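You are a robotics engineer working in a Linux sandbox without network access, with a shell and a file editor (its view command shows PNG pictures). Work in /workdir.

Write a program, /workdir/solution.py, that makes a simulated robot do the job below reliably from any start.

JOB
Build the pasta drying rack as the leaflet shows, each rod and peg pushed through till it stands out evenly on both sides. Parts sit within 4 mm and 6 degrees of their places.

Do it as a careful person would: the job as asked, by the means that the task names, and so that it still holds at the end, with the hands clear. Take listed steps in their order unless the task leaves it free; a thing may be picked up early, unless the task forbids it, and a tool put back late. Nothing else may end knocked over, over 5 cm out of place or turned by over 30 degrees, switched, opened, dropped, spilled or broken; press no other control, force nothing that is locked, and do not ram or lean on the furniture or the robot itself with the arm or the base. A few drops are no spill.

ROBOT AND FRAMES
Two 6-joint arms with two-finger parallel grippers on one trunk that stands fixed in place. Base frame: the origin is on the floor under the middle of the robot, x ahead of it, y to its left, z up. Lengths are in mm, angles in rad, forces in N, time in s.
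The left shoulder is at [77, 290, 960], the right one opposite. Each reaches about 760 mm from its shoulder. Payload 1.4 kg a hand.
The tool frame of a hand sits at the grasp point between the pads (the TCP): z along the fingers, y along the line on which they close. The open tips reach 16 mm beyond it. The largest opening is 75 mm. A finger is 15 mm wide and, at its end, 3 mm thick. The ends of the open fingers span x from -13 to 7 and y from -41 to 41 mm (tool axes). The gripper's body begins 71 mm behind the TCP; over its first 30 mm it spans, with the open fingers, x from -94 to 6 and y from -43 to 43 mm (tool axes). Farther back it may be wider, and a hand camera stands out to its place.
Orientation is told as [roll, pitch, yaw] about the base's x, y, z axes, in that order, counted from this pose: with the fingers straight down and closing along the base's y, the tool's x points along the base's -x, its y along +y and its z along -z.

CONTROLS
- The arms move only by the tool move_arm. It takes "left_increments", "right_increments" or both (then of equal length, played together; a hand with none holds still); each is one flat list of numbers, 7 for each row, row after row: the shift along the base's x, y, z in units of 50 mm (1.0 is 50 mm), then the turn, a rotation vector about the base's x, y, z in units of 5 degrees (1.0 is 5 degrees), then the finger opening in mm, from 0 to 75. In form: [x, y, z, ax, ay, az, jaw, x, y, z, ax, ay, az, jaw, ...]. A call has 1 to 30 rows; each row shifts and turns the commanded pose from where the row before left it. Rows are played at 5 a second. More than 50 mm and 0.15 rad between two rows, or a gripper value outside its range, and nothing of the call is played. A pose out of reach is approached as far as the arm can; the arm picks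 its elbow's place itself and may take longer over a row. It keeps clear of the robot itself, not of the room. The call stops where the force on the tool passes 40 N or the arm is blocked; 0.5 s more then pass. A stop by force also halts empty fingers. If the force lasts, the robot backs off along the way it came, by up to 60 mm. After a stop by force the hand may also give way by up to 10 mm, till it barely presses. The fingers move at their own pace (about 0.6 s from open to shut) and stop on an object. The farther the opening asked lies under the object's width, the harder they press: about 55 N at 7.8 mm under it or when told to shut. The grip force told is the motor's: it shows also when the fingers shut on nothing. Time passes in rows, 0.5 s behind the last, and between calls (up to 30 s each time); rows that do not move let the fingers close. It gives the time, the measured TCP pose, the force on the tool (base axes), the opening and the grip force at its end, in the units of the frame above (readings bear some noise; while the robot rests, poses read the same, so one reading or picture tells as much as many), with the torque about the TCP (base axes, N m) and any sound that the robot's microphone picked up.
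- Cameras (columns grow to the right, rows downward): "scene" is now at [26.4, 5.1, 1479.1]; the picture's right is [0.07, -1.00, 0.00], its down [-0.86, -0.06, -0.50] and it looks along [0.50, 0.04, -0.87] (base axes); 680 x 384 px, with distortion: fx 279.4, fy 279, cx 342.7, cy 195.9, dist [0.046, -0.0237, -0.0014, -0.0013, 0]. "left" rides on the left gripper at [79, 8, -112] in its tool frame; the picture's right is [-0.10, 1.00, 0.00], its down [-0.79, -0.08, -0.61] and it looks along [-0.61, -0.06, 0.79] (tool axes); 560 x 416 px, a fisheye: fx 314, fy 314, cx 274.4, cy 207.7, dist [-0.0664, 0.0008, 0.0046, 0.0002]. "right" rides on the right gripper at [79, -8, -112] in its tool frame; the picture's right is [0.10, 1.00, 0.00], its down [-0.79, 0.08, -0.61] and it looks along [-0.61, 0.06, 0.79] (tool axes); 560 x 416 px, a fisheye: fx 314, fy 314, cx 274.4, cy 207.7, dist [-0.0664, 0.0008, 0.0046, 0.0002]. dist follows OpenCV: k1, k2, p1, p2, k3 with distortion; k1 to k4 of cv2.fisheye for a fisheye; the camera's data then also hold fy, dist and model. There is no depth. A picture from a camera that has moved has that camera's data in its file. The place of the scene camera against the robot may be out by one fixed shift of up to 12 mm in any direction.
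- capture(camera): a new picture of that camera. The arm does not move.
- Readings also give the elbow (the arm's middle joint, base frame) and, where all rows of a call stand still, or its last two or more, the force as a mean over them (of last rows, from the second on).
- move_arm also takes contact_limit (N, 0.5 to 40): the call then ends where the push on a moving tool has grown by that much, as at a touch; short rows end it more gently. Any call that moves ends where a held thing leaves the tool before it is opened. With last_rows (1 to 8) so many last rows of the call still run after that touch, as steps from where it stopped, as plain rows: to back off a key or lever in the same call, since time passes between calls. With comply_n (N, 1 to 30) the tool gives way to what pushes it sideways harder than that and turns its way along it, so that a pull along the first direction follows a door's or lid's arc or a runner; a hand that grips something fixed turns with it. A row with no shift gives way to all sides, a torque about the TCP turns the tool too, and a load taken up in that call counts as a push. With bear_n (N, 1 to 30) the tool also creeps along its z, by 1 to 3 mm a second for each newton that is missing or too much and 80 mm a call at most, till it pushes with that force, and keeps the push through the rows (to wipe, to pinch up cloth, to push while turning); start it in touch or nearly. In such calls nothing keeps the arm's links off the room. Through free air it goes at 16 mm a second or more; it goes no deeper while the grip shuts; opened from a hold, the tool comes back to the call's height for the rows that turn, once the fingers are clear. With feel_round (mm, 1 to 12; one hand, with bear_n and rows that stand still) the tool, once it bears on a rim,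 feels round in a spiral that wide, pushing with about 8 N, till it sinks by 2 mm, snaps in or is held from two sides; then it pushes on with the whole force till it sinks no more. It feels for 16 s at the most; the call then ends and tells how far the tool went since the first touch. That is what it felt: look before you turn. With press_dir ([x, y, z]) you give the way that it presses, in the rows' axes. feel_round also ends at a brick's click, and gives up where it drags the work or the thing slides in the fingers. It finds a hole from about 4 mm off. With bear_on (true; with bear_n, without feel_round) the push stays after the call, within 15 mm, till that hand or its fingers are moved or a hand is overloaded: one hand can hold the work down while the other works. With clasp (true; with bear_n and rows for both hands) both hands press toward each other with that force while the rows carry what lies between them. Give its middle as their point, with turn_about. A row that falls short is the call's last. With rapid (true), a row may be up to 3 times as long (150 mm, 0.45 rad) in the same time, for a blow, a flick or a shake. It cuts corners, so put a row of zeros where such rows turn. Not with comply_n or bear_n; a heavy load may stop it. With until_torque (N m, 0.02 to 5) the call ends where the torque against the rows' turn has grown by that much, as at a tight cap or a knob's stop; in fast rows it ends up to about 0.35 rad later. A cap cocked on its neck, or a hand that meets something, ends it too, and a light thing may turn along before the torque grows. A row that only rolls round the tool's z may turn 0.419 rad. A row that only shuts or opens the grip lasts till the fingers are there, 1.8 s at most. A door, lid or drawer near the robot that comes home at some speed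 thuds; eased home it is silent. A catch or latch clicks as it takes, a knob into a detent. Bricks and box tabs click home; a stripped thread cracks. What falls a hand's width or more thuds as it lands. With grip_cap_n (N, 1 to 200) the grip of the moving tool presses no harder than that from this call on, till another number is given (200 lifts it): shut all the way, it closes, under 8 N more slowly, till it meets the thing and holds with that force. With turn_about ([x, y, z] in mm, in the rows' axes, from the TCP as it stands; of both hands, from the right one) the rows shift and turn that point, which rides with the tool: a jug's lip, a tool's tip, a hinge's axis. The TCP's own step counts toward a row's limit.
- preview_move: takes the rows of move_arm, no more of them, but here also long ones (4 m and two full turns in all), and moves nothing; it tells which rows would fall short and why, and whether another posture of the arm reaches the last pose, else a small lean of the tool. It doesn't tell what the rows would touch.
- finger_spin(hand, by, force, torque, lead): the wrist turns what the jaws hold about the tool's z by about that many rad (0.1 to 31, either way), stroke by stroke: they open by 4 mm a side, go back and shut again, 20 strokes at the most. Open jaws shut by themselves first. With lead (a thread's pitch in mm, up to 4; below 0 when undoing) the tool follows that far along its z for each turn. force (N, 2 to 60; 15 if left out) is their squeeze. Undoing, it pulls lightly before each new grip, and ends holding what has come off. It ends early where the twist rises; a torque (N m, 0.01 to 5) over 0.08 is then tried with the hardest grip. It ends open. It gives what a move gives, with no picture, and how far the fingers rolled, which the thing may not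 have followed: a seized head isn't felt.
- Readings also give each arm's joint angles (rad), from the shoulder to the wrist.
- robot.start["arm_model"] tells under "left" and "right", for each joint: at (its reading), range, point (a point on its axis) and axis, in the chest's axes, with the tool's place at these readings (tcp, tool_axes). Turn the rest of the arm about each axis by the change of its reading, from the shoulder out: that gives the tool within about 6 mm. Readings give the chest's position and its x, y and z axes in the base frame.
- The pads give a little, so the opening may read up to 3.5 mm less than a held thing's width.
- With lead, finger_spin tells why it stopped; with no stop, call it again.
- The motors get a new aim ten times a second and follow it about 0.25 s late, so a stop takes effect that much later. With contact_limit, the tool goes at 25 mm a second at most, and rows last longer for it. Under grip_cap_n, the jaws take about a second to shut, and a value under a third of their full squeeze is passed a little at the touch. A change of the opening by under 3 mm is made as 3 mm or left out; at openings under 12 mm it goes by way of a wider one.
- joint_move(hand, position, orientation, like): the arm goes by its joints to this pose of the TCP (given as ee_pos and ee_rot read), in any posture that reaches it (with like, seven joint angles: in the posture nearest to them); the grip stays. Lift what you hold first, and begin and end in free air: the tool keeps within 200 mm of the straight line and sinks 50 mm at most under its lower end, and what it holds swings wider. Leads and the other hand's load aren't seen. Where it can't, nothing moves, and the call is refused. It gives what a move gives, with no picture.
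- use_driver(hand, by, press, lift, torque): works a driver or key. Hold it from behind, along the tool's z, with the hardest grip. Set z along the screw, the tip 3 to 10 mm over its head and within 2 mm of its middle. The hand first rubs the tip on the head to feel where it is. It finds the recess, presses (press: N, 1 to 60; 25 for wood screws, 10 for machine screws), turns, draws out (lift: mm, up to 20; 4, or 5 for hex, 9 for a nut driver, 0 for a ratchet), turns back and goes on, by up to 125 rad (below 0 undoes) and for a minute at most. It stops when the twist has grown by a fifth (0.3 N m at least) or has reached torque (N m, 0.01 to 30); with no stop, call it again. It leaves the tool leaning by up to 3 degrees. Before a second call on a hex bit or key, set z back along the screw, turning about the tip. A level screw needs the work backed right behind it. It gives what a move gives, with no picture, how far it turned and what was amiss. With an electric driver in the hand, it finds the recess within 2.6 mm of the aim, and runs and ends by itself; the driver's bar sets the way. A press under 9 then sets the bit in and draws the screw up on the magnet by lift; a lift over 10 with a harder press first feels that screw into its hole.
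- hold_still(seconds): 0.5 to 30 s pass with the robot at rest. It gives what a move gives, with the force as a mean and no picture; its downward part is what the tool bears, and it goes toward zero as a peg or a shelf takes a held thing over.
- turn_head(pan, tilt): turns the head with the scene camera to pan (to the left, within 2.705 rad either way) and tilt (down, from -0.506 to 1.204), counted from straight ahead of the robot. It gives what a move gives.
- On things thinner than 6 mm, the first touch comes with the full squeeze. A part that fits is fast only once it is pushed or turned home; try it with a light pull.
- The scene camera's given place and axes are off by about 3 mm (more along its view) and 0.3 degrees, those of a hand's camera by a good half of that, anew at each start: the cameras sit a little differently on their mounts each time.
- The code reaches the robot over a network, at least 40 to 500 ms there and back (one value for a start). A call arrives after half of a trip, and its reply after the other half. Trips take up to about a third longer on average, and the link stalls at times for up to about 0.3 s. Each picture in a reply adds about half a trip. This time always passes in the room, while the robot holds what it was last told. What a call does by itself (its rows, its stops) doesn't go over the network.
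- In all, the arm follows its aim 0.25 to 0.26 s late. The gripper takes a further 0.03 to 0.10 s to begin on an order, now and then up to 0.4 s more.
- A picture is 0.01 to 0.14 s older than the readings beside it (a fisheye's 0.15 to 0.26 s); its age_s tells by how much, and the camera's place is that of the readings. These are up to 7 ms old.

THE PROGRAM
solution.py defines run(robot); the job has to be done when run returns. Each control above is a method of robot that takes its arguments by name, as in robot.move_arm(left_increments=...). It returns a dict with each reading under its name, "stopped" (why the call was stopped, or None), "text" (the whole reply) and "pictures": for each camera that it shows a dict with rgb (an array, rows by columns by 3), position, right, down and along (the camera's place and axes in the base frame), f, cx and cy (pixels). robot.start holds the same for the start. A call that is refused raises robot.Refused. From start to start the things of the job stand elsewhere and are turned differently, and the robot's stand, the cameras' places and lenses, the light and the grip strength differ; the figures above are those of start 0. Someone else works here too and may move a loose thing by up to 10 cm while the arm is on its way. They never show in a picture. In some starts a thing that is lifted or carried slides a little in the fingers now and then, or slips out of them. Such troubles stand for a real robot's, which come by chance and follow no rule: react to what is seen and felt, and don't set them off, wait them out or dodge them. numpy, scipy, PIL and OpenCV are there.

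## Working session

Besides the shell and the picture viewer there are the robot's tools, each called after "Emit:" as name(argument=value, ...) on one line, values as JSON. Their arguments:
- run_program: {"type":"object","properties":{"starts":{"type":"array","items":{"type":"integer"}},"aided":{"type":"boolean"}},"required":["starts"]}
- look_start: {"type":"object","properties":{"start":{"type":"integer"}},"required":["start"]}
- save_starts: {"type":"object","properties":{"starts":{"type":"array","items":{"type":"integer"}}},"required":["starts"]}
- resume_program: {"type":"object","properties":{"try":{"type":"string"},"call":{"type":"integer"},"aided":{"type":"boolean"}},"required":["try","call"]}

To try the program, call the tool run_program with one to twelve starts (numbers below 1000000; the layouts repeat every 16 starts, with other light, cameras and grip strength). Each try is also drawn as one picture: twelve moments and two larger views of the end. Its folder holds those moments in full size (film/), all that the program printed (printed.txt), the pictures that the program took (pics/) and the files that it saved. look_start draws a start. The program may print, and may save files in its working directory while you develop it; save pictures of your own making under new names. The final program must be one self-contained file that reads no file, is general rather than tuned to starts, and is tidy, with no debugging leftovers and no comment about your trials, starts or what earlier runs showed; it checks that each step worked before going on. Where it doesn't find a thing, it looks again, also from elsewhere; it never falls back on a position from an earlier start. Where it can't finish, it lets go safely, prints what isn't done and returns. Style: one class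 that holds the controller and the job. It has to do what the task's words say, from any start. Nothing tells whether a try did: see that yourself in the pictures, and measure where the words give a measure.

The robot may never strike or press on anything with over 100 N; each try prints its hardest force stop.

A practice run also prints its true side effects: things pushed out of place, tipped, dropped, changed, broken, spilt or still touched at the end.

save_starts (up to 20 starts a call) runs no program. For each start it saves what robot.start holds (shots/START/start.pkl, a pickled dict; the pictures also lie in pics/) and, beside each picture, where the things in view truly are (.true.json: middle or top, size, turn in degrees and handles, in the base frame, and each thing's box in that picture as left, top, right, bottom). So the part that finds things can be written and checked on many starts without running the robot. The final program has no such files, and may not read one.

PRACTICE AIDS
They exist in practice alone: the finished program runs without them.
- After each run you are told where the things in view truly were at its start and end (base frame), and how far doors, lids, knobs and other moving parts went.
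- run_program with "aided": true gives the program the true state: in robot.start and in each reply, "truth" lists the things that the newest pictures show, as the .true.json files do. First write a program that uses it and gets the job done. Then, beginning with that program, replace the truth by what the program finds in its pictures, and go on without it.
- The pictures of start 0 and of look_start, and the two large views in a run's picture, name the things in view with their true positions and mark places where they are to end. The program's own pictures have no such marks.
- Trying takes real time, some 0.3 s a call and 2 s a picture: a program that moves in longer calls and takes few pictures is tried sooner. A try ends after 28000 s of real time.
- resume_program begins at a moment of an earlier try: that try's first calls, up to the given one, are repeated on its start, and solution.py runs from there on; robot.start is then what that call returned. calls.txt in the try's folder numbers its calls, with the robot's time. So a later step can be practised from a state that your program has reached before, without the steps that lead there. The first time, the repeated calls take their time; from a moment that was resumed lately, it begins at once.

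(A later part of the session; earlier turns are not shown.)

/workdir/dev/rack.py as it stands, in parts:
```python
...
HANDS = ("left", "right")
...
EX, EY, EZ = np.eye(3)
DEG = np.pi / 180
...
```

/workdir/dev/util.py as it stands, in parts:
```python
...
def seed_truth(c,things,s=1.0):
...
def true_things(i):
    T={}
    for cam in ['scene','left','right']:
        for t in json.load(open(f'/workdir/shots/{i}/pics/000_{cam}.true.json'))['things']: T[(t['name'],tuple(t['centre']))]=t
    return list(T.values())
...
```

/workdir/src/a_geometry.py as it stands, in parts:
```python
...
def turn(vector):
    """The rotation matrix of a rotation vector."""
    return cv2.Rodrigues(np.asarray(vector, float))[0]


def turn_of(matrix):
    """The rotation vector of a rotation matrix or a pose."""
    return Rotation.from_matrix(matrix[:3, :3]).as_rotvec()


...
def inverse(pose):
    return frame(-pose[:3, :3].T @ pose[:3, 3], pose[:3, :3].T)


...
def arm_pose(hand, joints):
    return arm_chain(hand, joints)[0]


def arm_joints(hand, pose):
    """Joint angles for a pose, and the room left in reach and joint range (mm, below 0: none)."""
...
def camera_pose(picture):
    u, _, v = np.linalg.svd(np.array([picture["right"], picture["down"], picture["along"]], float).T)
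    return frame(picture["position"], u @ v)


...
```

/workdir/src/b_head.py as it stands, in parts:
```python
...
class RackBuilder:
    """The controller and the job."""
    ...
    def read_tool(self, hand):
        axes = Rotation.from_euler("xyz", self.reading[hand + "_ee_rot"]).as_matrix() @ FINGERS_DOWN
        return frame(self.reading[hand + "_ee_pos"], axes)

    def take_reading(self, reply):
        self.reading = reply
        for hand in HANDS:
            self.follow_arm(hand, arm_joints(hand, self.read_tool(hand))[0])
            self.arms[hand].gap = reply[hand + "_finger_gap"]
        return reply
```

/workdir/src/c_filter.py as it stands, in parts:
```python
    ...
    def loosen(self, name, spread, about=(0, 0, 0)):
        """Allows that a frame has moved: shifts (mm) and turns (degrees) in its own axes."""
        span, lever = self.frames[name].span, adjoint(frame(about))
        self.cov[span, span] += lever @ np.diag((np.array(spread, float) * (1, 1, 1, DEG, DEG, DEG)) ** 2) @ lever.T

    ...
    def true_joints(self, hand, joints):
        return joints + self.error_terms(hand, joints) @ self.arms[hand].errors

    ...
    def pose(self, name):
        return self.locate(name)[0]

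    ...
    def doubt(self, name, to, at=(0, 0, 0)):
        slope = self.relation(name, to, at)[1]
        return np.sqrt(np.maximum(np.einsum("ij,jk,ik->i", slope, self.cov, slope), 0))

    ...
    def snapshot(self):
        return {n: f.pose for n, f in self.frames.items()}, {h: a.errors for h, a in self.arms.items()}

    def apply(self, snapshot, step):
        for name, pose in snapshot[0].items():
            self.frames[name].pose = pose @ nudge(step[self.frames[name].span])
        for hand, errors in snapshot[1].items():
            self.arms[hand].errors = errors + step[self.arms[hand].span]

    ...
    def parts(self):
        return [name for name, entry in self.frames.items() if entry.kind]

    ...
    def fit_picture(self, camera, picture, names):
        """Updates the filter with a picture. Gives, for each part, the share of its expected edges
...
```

Emit:
run_program(starts=[0,4,13], aided=true)

```text
start 0: the program ran to its end; ended at 264 s after 126 calls; force stops 0; side effects: none; picture: runs/007_start0/film.png
truly, at the start (base frame, mm): rack base middle [559.0, 46.0, 751.0], turned -95.0 degrees; top beam middle [587.0, 208.0, 754.0], turned -92.0 degrees; upright middle [537.0, 305.0, 751.0], turned 6.0 degrees; locking peg middle [613.0, -128.0, 761.0], turned -89.0 degrees; upright middle [534.0, 408.0, 751.0], turned 20.0 degrees; locking peg middle [653.0, -128.0, 761.0], turned -89.0 degrees; drying rod middle [356.0, -257.0, 762.0], turned -93.0 degrees; drying rod middle [394.0, -259.0, 762.0], turned -93.0 degrees; drying rod middle [432.0, -261.0, 762.0], turned -93.0 degrees; drying rod middle [470.0, -263.0, 762.0], turned -93.0 degrees; drying rod middle [508.0, -265.0, 762.0], turned -93.0 degrees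; rod rest middle [432.0, -261.0, 751.0], turned -93.0 degrees
truly, at the end (base frame, mm): rack base middle [559.0, 46.0, 751.0], turned -95.0 degrees; top beam middle [587.0, 208.0, 754.0], turned -92.0 degrees; upright middle [537.0, 305.0, 751.0], turned 6.0 degrees; locking peg middle [613.0, -128.0, 761.0], turned -89.0 degrees; upright middle [534.0, 408.0, 751.0], turned 20.0 degrees; locking peg middle [653.0, -128.0, 761.0], turned -89.0 degrees; drying rod middle [356.0, -257.0, 762.0], turned -93.0 degrees; drying rod middle [394.0, -259.0, 762.0], turned -93.0 degrees; drying rod middle [432.0, -261.0, 762.0], turned -93.0 degrees; drying rod middle [470.0, -263.0, 762.0], turned -93.0 degrees; drying rod middle [508.0, -265.0, 762.0], turned -93.0 degrees; rod rest middle [432.0, -261.0, 751.0], turned -93.0 degrees

start 4: the program ran to its end; ended at 276 s after 127 calls; force stops 0; side effects: none; picture: runs/007_start4/film.png
truly, at the start (base frame, mm): rack base middle [479.0, 59.0, 751.0], turned -78.0 degrees; top beam middle [591.0, 211.0, 754.0], turned -96.0 degrees; upright middle [563.0, 310.0, 751.0], turned -4.0 degrees; locking peg middle [638.0, -107.0, 761.0], turned -87.0 degrees; upright middle [455.0, 428.0, 751.0], turned -1.0 degrees; locking peg middle [678.0, -105.0, 761.0], turned -87.0 degrees; drying rod middle [387.0, -254.0, 762.0], turned -98.0 degrees; drying rod middle [424.0, -259.0, 762.0], turned -98.0 degrees; drying rod middle [462.0, -265.0, 762.0], turned -98.0 degrees; drying rod middle [499.0, -270.0, 762.0], turned -98.0 degrees; drying rod middle [537.0, -275.0, 762.0], turned -98.0 degrees; rod rest middle [462.0, -265.0, 751.0], turned -98.0 degrees; peg rest middle [658.0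, -106.0, 750.0], turned -87.0 degrees
truly, at the end (base frame, mm): rack base middle [479.0, 59.0, 751.0], turned -78.0 degrees; top beam middle [591.0, 211.0, 754.0], turned -96.0 degrees; upright middle [563.0, 310.0, 751.0], turned -4.0 degrees; locking peg middle [638.0, -107.0, 761.0], turned -87.0 degrees; upright middle [455.0, 428.0, 751.0], turned -1.0 degrees; locking peg middle [678.0, -105.0, 761.0], turned -87.0 degrees; drying rod middle [387.0, -254.0, 762.0], turned -98.0 degrees; drying rod middle [424.0, -259.0, 762.0], turned -98.0 degrees; drying rod middle [462.0, -265.0, 762.0], turned -98.0 degrees; drying rod middle [499.0, -270.0, 762.0], turned -98.0 degrees; drying rod middle [537.0, -275.0, 762.0], turned -98.0 degrees; rod rest middle [462.0, -265.0, 751.0], turned -98.0 degrees

start 13: the program ran to its end; ended at 330 s after 139 calls; force stops 0; side effects: none; picture: runs/007_start13/film.png
truly, at the start (base frame, mm): rack base middle [582.0, -12.0, 751.0], turned 88.0 degrees; top beam middle [599.0, 158.0, 754.0], turned -76.0 degrees; upright middle [549.0, 269.0, 751.0], turned 1.0 degrees; locking peg middle [656.0, -194.0, 761.0], turned -89.0 degrees; upright middle [538.0, 353.0, 751.0], turned -3.0 degrees; locking peg middle [696.0, -193.0, 761.0], turned -89.0 degrees; drying rod middle [402.0, -238.0, 762.0], turned -98.0 degrees; drying rod middle [440.0, -243.0, 762.0], turned -98.0 degrees; drying rod middle [477.0, -248.0, 762.0], turned -98.0 degrees; drying rod middle [515.0, -254.0, 762.0], turned -98.0 degrees; drying rod middle [553.0, -259.0, 762.0], turned -98.0 degrees; rod rest middle [477.0, -248.0, 751.0], turned -98.0 degrees
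truly, at the end (base frame, mm): rack base middle [582.0, -12.0, 751.0], turned 88.0 degrees; top beam middle [599.0, 158.0, 754.0], turned -76.0 degrees; upright middle [549.0, 269.0, 751.0], turned 1.0 degrees; locking peg middle [656.0, -194.0, 761.0], turned -89.0 degrees; upright middle [538.0, 353.0, 751.0], turned -3.0 degrees; locking peg middle [696.0, -193.0, 761.0], turned -89.0 degrees; drying rod middle [402.0, -238.0, 762.0], turned -98.0 degrees; drying rod middle [440.0, -243.0, 762.0], turned -98.0 degrees; drying rod middle [477.0, -248.0, 762.0], turned -98.0 degrees; drying rod middle [515.0, -254.0, 762.0], turned -98.0 degrees; drying rod middle [553.0, -259.0, 762.0], turned -98.0 degrees; rod rest middle [477.0, -248.0, 751.0], turned -98.0 degrees
```

```bash
cd /workdir/dev; cat > t2.py <<'EOF'
from util import *
import sys, copy
out=[]
for st in (0,4,13):
    log=pickle.load(open(f'../runs/007_start{st}/log.pkl','rb'))
    c=RackBuilder(SimpleNamespace(start=log[0][1])); seed_truth(c,true_things(st),.4); c.cov[:6,:6]=0
    caps=[e for e in log if e[0]=='cap' and e[2]!='scene']
    for ps in range(2):
      rec=[]
      for k,e in enumerate(caps):
        c.take_reading(e[3]); cam=e[2]; p=e[1]['pictures'][cam]
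        if ps==1:
            for h in HANDS:
                for sp in (c.arms[h].span,c.frames[h+' camera'].span): c.cov[sp,:]=0; c.cov[:,sp]=0
                c.frames[h+' camera'].pose=inverse(RackBuilder.read_tool(SimpleNamespace(reading=log[0][1]),h))@camera_pose(log[0][1]['pictures'][h])
            c.frames[cam].pose=inverse(arm_pose(cam,c.true_joints(cam,c.arms[cam].joints)))@prev[k]@inverse(c.frames[cam+' camera'].pose)
        c.loosen(cam,(4,4,4,1,1,1) if ps==0 else (3,3,3,1,1,1),about=(0,0,-100))
        names=[n for n in c.parts() if 'peg' not in n]
        best=None; s0=c.snapshot(); c0=c.cov.copy()
        for a in range(4):
            c.apply(s0,np.zeros(len(c0))); c.cov=c0.copy(); res=c.fit_picture(cam,p,names)
            L=sum(l for s,l in res.values()); sh=sum(s*l for s,l in res.values())/max(L,1)
            if best is None or sh>best[0]: best=(sh,L,c.snapshot(),c.cov)
            if sh>.92: break
        if best[0]>.85: c.apply(best[2],np.zeros(len(c0))); c.cov=best[3]
        else: c.apply(s0,np.zeros(len(c0))); c.cov=c0
        rec.append(dict(st=st,h=cam,q=c.arms[cam].joints,C=c.pose(cam+' camera'),C0=camera_pose(p),E=c.read_tool(cam),sh=best[0],L=best[1],d=c.doubt(cam+' camera','table')))
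      prev=[r['C'] for r in rec]
    out+=rec; print(st,np.array([r['sh'] for r in rec]))
pickle.dump(out,open('calib.pkl','wb'))
for r in out[:56]:
    if r['sh']>.85:
        T=r['C']@inverse(r['C0'])@r['E']; print(r['h'][0],(r['q']/DEG).round(),((arm_joints(r['h'],T)[0]-r['q'])*1000).round(),r['d'][:3].max().round(1))
EOF
time python3 t2.py
```

```text
0 [0.94 0.94 0.96 0.95 0.92 0.92 0.94 0.89 0.9  0.97 0.85 0.82 0.94 0.91 0.93 0.93 0.99 0.98 0.95 0.96 0.95 0.92 0.99 0.99 0.95 0.94 0.96 0.96 0.97 0.92 0.89 0.94 0.95 0.96 0.93 0.95 0.94 0.96 0.94
 0.95 0.92 0.98 0.97 0.95 0.93 0.94 0.96 0.97 0.96 0.88 0.96 0.95 0.98 1.   1.   0.97]
4 [0.96 0.98 0.97 0.93 0.93 0.92 0.96 0.94 0.93 0.93 0.91 0.9  0.89 0.93 0.94 0.97 0.86 0.91 0.91 0.94 0.94 0.95 0.89 0.9  0.97 0.95 0.94 0.95 0.98 0.96 0.97 0.96 0.96 0.94 0.98 0.92 0.97 0.97 0.94
 0.94 0.92 0.98 0.98 0.96 0.96 0.98 0.92 0.95 0.94 0.92 0.82 0.82 0.97 0.94 0.96 0.98]
13 [0.98 0.94 0.9  0.96 0.96 0.94 0.89 0.95 0.94 0.97 0.97 0.96 0.99 0.95 0.94 0.94 0.99 0.99 0.83 0.89 0.86 0.97 0.95 0.93 0.95 0.88 0.9  0.98 0.94 0.95 0.97 0.97 0.98 0.98 0.92 0.96 0.97 0.96 0.94
 0.95 0.96 0.98 0.98 0.97 0.97 0.97 0.91 0.98 0.99 0.97 0.95 0.94 0.97 0.93 0.93 0.95]
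l [-17.  39.  78.  61.  -0. -49.] [  20.   99. -156.  169.    9.   10.] 0.4
l [ -2.   4. 134.   7.  11.  75.] [ -2.  86. -83. 103.   2. -10.] 0.8
l [ -1.   4. 134.   4.  13.  76.] [ -7.  80. -77. 102.   7. -13.] 0.9
l [ -7.   7.  97.  49.  -8. -27.] [  8.  87. -92. 116.  10.  -0.] 0.6
l [-25.  12. 134.  -9.   4.  11.] [ 39.  79. -84. 116. -16.  28.] 0.3
l [-24.  12. 132.  -7.   3.  10.] [ 36.  80. -83. 114. -13.  28.] 0.3
l [ -4. -13. 130.  23. -18. 100.] [  5.  99. -72.  88.   0.  -0.] 0.6
l [ 20.  11. 123.  36. -50.   3.] [-25.  77. -83.  84.   5. -46.] 0.5
l [ 20.  11. 123.  36. -48.   3.] [-22.  79. -85.  89.   4. -43.] 0.5
l [ -2.  44.  73.  50. -14. -37.] [   6.  105. -175.  180.    7.   -4.] 0.4
l [ -4.   6. 108.  57.  -2. -76.] [  6.  87. -91. 113.   7.  -3.] 0.8
l [-30.   6. 103.  57.  -1. -62.] [ 35.  80. -75. 112.  10.  27.] 0.7
l [-35.  19.  84.  58.  14.  17.] [ 34.  82. -96. 121.   4.  29.] 0.6
l [-35.  22.  84.  60.  15.  17.] [ 34.  81. -99. 121.   7.  29.] 0.6
l [ -1.  38.  66.  71.   0. -69.] [  -6.  107. -171.  167.   11.   -9.] 0.6
l [  1.  58.  49.  61.  -2. -10.] [  -3.  159. -293.  244.    7.   -9.] 0.3
l [  2.  58.  48.  59.   0. -13.] [  -4.  164. -294.  243.    3.   -9.] 0.4
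l [-12.  41.  69.  45. -15. 100.] [  12.  116. -185.  187.    6.   -1.] 0.5
l [  6.  27. 102.  26.  -3.  26.] [  -6.   85. -120.  146.    2.  -12.] 0.3
l [  9.  26. 103.  22.  -4.  24.] [  -9.   83. -116.  144.    5.  -15.] 0.4
l [-15.  21.  98.  55.  -9.  19.] [  19.   94. -119.  133.   13.   10.] 0.6
l [-26.  31.  85.  50.  -4.  75.] [  28.   95. -136.  157.    4.   20.] 0.6
l [-27.  32.  85.  49.  -4.  76.] [  29.   94. -135.  158.    6.   20.] 0.5
l [-32.  30.  72.  59.   8. -33.] [  28.   90. -115.  137.    7.   24.] 0.4
l [  9.  29. 102.  16. -11. -25.] [ -10.   81. -113.  142.    8.  -17.] 0.4
l [ 11.  29. 102.  15. -11. -24.] [ -13.   78. -108.  139.    9.  -20.] 0.3
l [-28.  37.  86.  27.   9. -70.] [  27.   82. -117.  147.    1.   22.] 0.3
r [32. 32. 76. 62. -1. -3.] [  6. -28.  44. -49.  -8.  35.] 0.4
r [21. 23. 88. 66. -1. 79.] [  3. -26.  31. -35.  -9.  28.] 1.0
r [21. 23. 88. 64. -1. 80.] [  2. -26.  31. -33.  -9.  30.] 1.0
r [ 22.  10. 107.  47.  -0.  58.] [  3. -29.  34. -38. -14.  35.] 0.5
r [ 36.   9. 132.  -8. -13. -57.] [  8. -24.  23. -25.  -8.  33.] 0.3
r [ 36.   9. 132.  -6. -13. -59.] [  8. -25.  24. -26.  -8.  34.] 0.3
r [25. 15. 87. 77. -1. 27.] [ 11. -32.  40. -46. -11.  37.] 0.7
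r [  5.  21. 105.  44.  12.  29.] [  2. -32.  39. -43. -10.  29.] 0.4
r [  4.  21. 104.  44.  14.  28.] [  1. -32.  40. -44.  -9.  29.] 0.4
r [  1.  15. 106.  31.  29. -66.] [  4. -28.  30. -31.  -4.  31.] 0.4
r [ 38.  -5. 128.  21.  -4. -71.] [ 15. -27.  20. -20. -12.  39.] 0.5
r [ 38.  -5. 129.  21.  -5. -70.] [ 18. -29.  21. -21. -11.  37.] 0.5
r [ -2.   3. 120.  47.  20. -44.] [  2. -33.  31. -33.  -3.  28.] 0.5
r [12. 24. 99. 37. -1. 88.] [ -2. -28.  35. -35.  -8.  27.] 0.6
r [13. 26. 97. 36. -4. 86.] [ -3. -26.  34. -35.  -6.  29.] 0.7
r [18. 27. 69. 79.  6. 22.] [  2. -37.  50. -50. -12.  36.] 0.5
r [ 11.  39.  85.  23.  15. -11.] [  4. -28.  42. -46.  -8.  31.] 0.5
r [ 11.  40.  86.  23.  15. -10.] [ -1. -28.  43. -47.  -8.  30.] 0.5
r [23. 40. 72. 49.  1. -1.] [  1. -29.  49. -51.  -6.  31.] 0.4
r [11. 35. 97. 22. 32. 30.] [  4. -26.  39. -46. -11.  31.] 0.2
r [11. 34. 98. 20. 34. 34.] [  5. -27.  41. -47. -12.  31.] 0.2
r [ 44.  -1. 120.  28. -20.  67.] [ 11. -24.  25. -29. -16.  36.] 0.6
r [  5.  46.  76.  32.  39. -17.] [  3. -29.  48. -50.  -6.  32.] 0.5
r [  5.  46.  77.  31.  37. -15.] [  4. -28.  47. -51.  -6.  30.] 0.5
r [ 28.  40.  72.  55.  -5. -53.] [  6. -28.  47. -48.  -5.  35.] 0.4
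r [ 6. 59. 45. 68. -2. -1.] [  3. -48.  90. -75.  -6.  29.] 0.5
r [ 4. 61. 44. 68.  0.  0.] [  3. -49.  90. -75.  -7.  28.] 0.6
r [  3.  47.  68.  57.  12. -62.] [  6. -31.  53. -53.  -7.  32.] 0.6
real	2m5.645s
user	4m4.076s
sys	0m5.020s
```

```bash
cd /workdir/dev; cat > t3.py <<'EOF'
from util import *
out=pickle.load(open('calib.pkl','rb'))
for st,h in ((0,'left'),(4,'left'),(13,'right')):
    print(st,h)
    for k,r in enumerate(out):
        if r['sh']>.88 and r['st']==st and r['h']==h and k%28%3!=2:
            D=r['C']@inverse(r['C0']); T=D@r['E']; w=turn_of(D)
            print((r['q']/DEG).round(),r['E'][:3,3].round(),'dp',(T[:3,3]-r['E'][:3,3]).round(1),'w',w/DEG,'w arm',turn(-EZ*r['q'][0])@w/DEG)
EOF
python3 t3.py
```

```text
0 left
[-17.  39.  78.  61.  -0. -49.] [443. 146. 866.] dp [-0.9 10.9  0.3] w [2.29 5.97 0.56] w arm [0.44 6.38 0.56]
[ -2.   4. 134.   7.  11.  75.] [436. 357. 889.] dp [  0.6  -0.6 -15.4] w [0.06 5.97 0.4 ] w arm [-0.19  5.96  0.4 ]
[ -7.   7.  97.  49.  -8. -27.] [431. 215. 991.] dp [-2.1  4.9 -9.7] w [1.21 6.26 0.69] w arm [0.49 6.36 0.69]
[-25.  12. 134.  -9.   4.  11.] [428. 152. 846.] dp [  3.2  13.7 -17.7] w [2.86 5.78 0.39] w arm [0.2  6.44 0.39]
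[ -4. -13. 130.  23. -18. 100.] [429. 264. 975.] dp [  2.1   1.8 -19.6] w [0.46 6.55 0.3 ] w arm [-0.01  6.57  0.3 ]
[ 20.  11. 123.  36. -50.   3.] [361. 276. 903.] dp [ 5.3 -6.4 -0.9] w [-2.1   6.11  0.27] w arm [0.13 6.46 0.27]
[ -2.  44.  73.  50. -14. -37.] [522. 221. 857.] dp [-2.6  4.  -3.6] w [0.53 6.35 0.64] w arm [0.34 6.37 0.64]
[-30.   6. 103.  57.  -1. -62.] [330.  95. 962.] dp [ 0.9 15.5 -7.8] w [4.   5.44 0.63] w arm [0.75 6.71 0.63]
[-35.  19.  84.  58.  14.  17.] [413. 119. 978.] dp [ 3.  16.1 -6. ] w [4.18 5.03 0.46] w arm [0.54 6.51 0.46]
[ -1.  38.  66.  71.   0. -69.] [500. 255. 921.] dp [-3.8 -0.7 -2. ] w [0.69 5.9  0.24] w arm [0.62 5.91 0.24]
[  1.  58.  49.  61.  -2. -10.] [565. 298. 841.] dp [-8.1 -0.9 -2.8] w [0.14 6.32 0.43] w arm [0.29 6.31 0.43]
[-12.  41.  69.  45. -15. 100.] [605. 185. 916.] dp [ -1.9   8.1 -16.1] w [1.66 6.61 0.84] w arm [0.27 6.81 0.84]
[  6.  27. 102.  26.  -3.  26.] [489. 356. 849.] dp [-3.2 -3.1 -8.6] w [-0.81  6.33  0.34] w arm [-0.12  6.39  0.34]
[-15.  21.  98.  55.  -9.  19.] [388. 200. 898.] dp [ 0.6  9.  -1.1] w [2.25 5.76 0.57] w arm [0.71 6.14 0.57]
[-26.  31.  85.  50.  -4.  75.] [478. 128. 892.] dp [ 1.2 14.5 -7.6] w [3.22 5.75 0.57] w arm [0.34 6.58 0.57]
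[-32.  30.  72.  59.   8. -33.] [436.  61. 956.] dp [ 0.6 16.5 -9.5] w [4.13 5.23 0.39] w arm [0.68 6.63 0.39]
[  9.  29. 102.  16. -11. -25.] [526. 322. 854.] dp [ -2.3  -4.1 -12.8] w [-0.99  6.4   0.52] w arm [-0.01  6.48  0.52]
[-28.  37.  86.  27.   9. -70.] [519.  38. 868.] dp [  1.2  15.9 -16.9] w [3.6  5.61 0.46] w arm [0.52 6.65 0.46]
4 left
[-1. 43. 64. 71. -0. 82.] [514. 331. 898.] dp [-0.1 -0.4  4. ] w [ 2.17  1.37 -0.53] w arm [ 2.14  1.42 -0.53]
[-11.  24. 100.  54.   0. -25.] [382. 219. 871.] dp [ 0.1  1.7 -0. ] w [ 2.21  0.66 -0.62] w arm [ 2.04  1.07 -0.62]
[ 18.  24. 105.  45. -26.  89.] [434. 383. 852.] dp [-2.8 -2.5  0.2] w [ 1.47  1.55 -0.46] w arm [ 1.87  1.04 -0.46]
[-10.  19.  94.  59.   4.  55.] [427. 286. 930.] dp [-0.9  0.3  2.1] w [ 2.34  0.9  -0.33] w arm [ 2.15  1.29 -0.33]
[ -1.  36.  72.  60.  -9. -35.] [497. 240. 914.] dp [-1.7 -1.8 -1.2] w [ 2.2   0.95 -0.49] w arm [ 2.18  0.99 -0.49]
[-8. 28. 92. 59. -2. 30.] [413. 267. 884.] dp [-0.5  0.8  1.5] w [ 2.2   0.83 -0.44] w arm [ 2.06  1.13 -0.44]
[-12.  11. 124.  29. -14.  23.] [363. 213. 848.] dp [-0.9  2.8 -1.6] w [2.58 0.53 0.01] w arm [2.42 1.04 0.01]
[-29.  19. 102.  52.  -2. -14.] [345. 126. 888.] dp [ 2.2  3.7 -0.5] w [ 2.73 -0.07 -0.49] w arm [ 2.42  1.25 -0.49]
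[ -2.  10. 102.  64.   1.  68.] [379. 335. 947.] dp [-1.3 -2.1  3.4] w [ 2.11  1.14 -0.69] w arm [ 2.08  1.19 -0.69]
[-28.  28.  73.  76.  -1.   2.] [380. 124. 967.] dp [1.9 3.4 0.3] w [ 2.71 -0.26 -0.56] w arm [ 2.51  1.05 -0.56]
[  5.  24.  77.  65. -21. 106.] [512. 320. 977.] dp [-2.1 -1.4 -1.6] w [ 1.86  1.4  -0.26] w arm [ 1.98  1.23 -0.26]
[  2.  27.  74.  71. -13.  32.] [447. 295. 960.] dp [-1.6 -0.1  0.9] w [ 1.98  1.04 -0.25] w arm [ 2.01  0.98 -0.25]
[ -2.  10. 107.  43.   2. -11.] [411. 287. 918.] dp [-2.4  0.1 -0.9] w [1.96 1.12 0.04] w arm [1.93 1.18 0.04]
[-14.  -2. 125.  29.   3. -42.] [376. 198. 913.] dp [-0.4  2.5 -3.2] w [2.51 0.7  0.35] w arm [2.26 1.29 0.35]
[-13.  15. 106.  56.   1. -66.] [370. 194. 898.] dp [-0.3  0.7 -0.2] w [ 2.39  0.56 -0.88] w arm [ 2.21  1.07 -0.88]
[-14.  34.  83.  56.  -1.  -2.] [446. 202. 874.] dp [0.1 2.3 0.6] w [ 2.47  0.56 -0.3 ] w arm [ 2.27  1.13 -0.3 ]
[ 7. 22. 77. 79. -1. 55.] [404. 376. 984.] dp [-2.3 -2.9  3.2] w [ 1.86  1.08 -0.66] w arm [ 1.97  0.85 -0.66]
[  6.  34.  85.  51. -11.  63.] [494. 353. 871.] dp [-2.6  0.2  1.6] w [ 1.94  1.23 -0.07] w arm [ 2.06  1.01 -0.07]
13 right
[-18.  26.  85.  63.  43. -51.] [ 450. -337.  948.] dp [-1.3 -2.2  4.6] w [ 3.05  3.24 -2.77] w arm [ 1.88  4.04 -2.77]
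[  10.   25.   85.   45.    7. -104.] [ 552. -236.  954.] dp [-1.6 -7.9 -5.8] w [ 2.06  3.04 -2.69] w arm [ 2.55  2.64 -2.69]
[ 42.  14. 118.   5. -21.  97.] [427.   2. 918.] dp [ 2.7 -8.4 -6.8] w [ 0.74  2.6  -1.57] w arm [ 2.28  1.44 -1.57]
[  9.  14. 109.  44.  17. -96.] [ 436. -234.  898.] dp [-2.9 -6.2 -1.9] w [ 1.29  3.1  -2.85] w arm [ 1.76  2.87 -2.85]
[  3.  14. 116.  27.  17.  -9.] [ 418. -239.  871.] dp [-2.8 -1.1  0.5] w [ 2.06  2.83 -2.54] w arm [ 2.21  2.72 -2.54]
[ 15.  46.  46.  70.   6. -37.] [ 543. -181.  955.] dp [-2.9 -6.6 -1.5] w [ 1.43  2.82 -3.09] w arm [ 2.11  2.35 -3.09]
[22. 46. 69. 61.  3. 19.] [ 454. -116.  857.] dp [-0.7 -5.9  1.7] w [ 0.13  2.44 -3.56] w arm [ 1.03  2.21 -3.56]
[ -1.  -2. 142.  -4.  15. -75.] [ 440. -304.  896.] dp [-1.7 -2.1 -7.9] w [ 3.21  2.88 -1.41] w arm [ 3.16  2.93 -1.41]
[ 17.  43.  73.  40.   9. -71.] [ 572. -156.  869.] dp [-2.1 -9.7 -4. ] w [ 1.35  3.23 -2.7 ] w arm [ 2.24  2.69 -2.7 ]
[ 26.  43.  53.  74.  -8. 104.] [506. -64. 946.] dp [ 3.1 -7.1 -1.1] w [ 0.42  2.32 -3.32] w arm [ 1.39  1.9  -3.32]
[  7. -26. 142.  19.  -1. -86.] [ 382. -309.  974.] dp [-1.1 -3.8 -8.6] w [ 2.92  2.31 -1.38] w arm [ 3.17  1.96 -1.38]
[12. 29. 76. 61. 18. -6.] [ 455. -171.  945.] dp [-2.  -5.3  2.6] w [ 0.96  3.09 -3.19] w arm [ 1.56  2.84 -3.19]
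[  8.  -5. 137.  10.  29.  42.] [ 367. -152.  928.] dp [-1.6 -2.9 -0.1] w [ 1.98  3.73 -1.58] w arm [ 2.45  3.44 -1.58]
[10. 44. 69. 53.  5. 80.] [ 541. -157.  877.] dp [ 2.6 -5.9  1.5] w [ 1.38  2.75 -3.17] w arm [ 1.84  2.47 -3.17]
[ 28.  57.  48.  54. -17.  52.] [557. -49. 863.] dp [ 0.8 -7.5 -2.9] w [ 1.01  2.19 -2.9 ] w arm [ 1.93  1.45 -2.9 ]
[ 29.  -1. 145.  -5.   9.  59.] [331. -78. 872.] dp [-0.9 -6.1 -3. ] w [ 0.7  3.4 -1.8] w arm [ 2.27  2.63 -1.8 ]
[ 19.  11.  96.  62.   7. -77.] [ 408. -202.  968.] dp [-3.5 -6.7 -0.8] w [ 0.82  2.78 -2.98] w arm [ 1.69  2.35 -2.98]
[ 34.   3. 107.  53.  -9.   3.] [ 332. -143.  957.] dp [-2.6 -6.9 -2.5] w [ 0.58  2.31 -2.97] w arm [ 1.78  1.58 -2.97]
[ 40.  31.  85.  49. -14.  -9.] [413. -64. 894.] dp [ -1.6 -10.4  -2.5] w [ 0.23  2.22 -3.1 ] w arm [ 1.6   1.55 -3.1 ]
```

```bash
cd /workdir && ls -la . src dev runs
```

```text
.:
total 40
drwxr-xr-x  8 agent agent 4096 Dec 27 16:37 .
drwxr-xr-x 22 root  root  4096 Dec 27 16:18 ..
drwxr-xr-x  3 agent agent 4096 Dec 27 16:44 dev
drwxr-xr-x  2 agent agent 4096 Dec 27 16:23 pics
drwxr-xr-x 10 agent agent 4096 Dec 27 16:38 runs
drwxr-xr-x 18 agent agent 4096 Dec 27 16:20 shots
-rw-r--r--  1 agent agent 1745 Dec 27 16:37 solution.py
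drwxr-xr-x  2 agent agent 4096 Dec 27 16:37 src
drwxr-xr-x  3 agent agent 4096 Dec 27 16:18 start0

dev:
total 200
drwxr-xr-x 3 agent agent   4096 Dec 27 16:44 .
drwxr-xr-x 8 agent agent   4096 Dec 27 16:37 ..
drwxr-xr-x 2 agent agent   4096 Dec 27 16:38 __pycache__
-rw-r--r-- 1 agent agent    124 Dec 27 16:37 build.py
-rw-r--r-- 1 agent agent 118201 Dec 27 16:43 calib.pkl
-rw-r--r-- 1 agent agent   1568 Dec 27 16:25 ctl.py
-rw-r--r-- 1 agent agent   4226 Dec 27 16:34 lib.py
-rw-r--r-- 1 agent agent   6832 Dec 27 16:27 measure.py
-rw-r--r-- 1 agent agent  31965 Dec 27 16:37 rack.py
-rw-r--r-- 1 agent agent    777 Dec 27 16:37 t1.py
-rw-r--r-- 1 agent agent   1983 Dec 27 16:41 t2.py
-rw-r--r-- 1 agent agent    430 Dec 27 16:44 t3.py
-rw-r--r-- 1 agent agent   1934 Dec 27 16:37 util.py

runs:
total 40
drwxr-xr-x 10 agent agent 4096 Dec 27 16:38 .
drwxr-xr-x  8 agent agent 4096 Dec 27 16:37 ..
drwxr-xr-x  3 agent agent 4096 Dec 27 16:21 002_start1
drwxr-xr-x  4 agent agent 4096 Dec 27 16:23 003_start0
drwxr-xr-x  4 agent agent 4096 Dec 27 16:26 004_start0
drwxr-xr-x  4 agent agent 4096 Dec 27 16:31 005_start1
drwxr-xr-x  4 agent agent 4096 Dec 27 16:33 006_start1
drwxr-xr-x  4 agent agent 4096 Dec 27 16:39 007_start0
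drwxr-xr-x  4 agent agent 4096 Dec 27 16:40 007_start13
drwxr-xr-x  4 agent agent 4096 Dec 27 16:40 007_start4

src:
total 48
drwxr-xr-x 2 agent agent  4096 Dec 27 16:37 .
drwxr-xr-x 8 agent agent  4096 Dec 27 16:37 ..
-rw-r--r-- 1 agent agent 12731 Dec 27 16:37 a_geometry.py
-rw-r--r-- 1 agent agent  2050 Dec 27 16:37 b_head.py
-rw-r--r-- 1 agent agent 17184 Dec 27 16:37 c_filter.py
```

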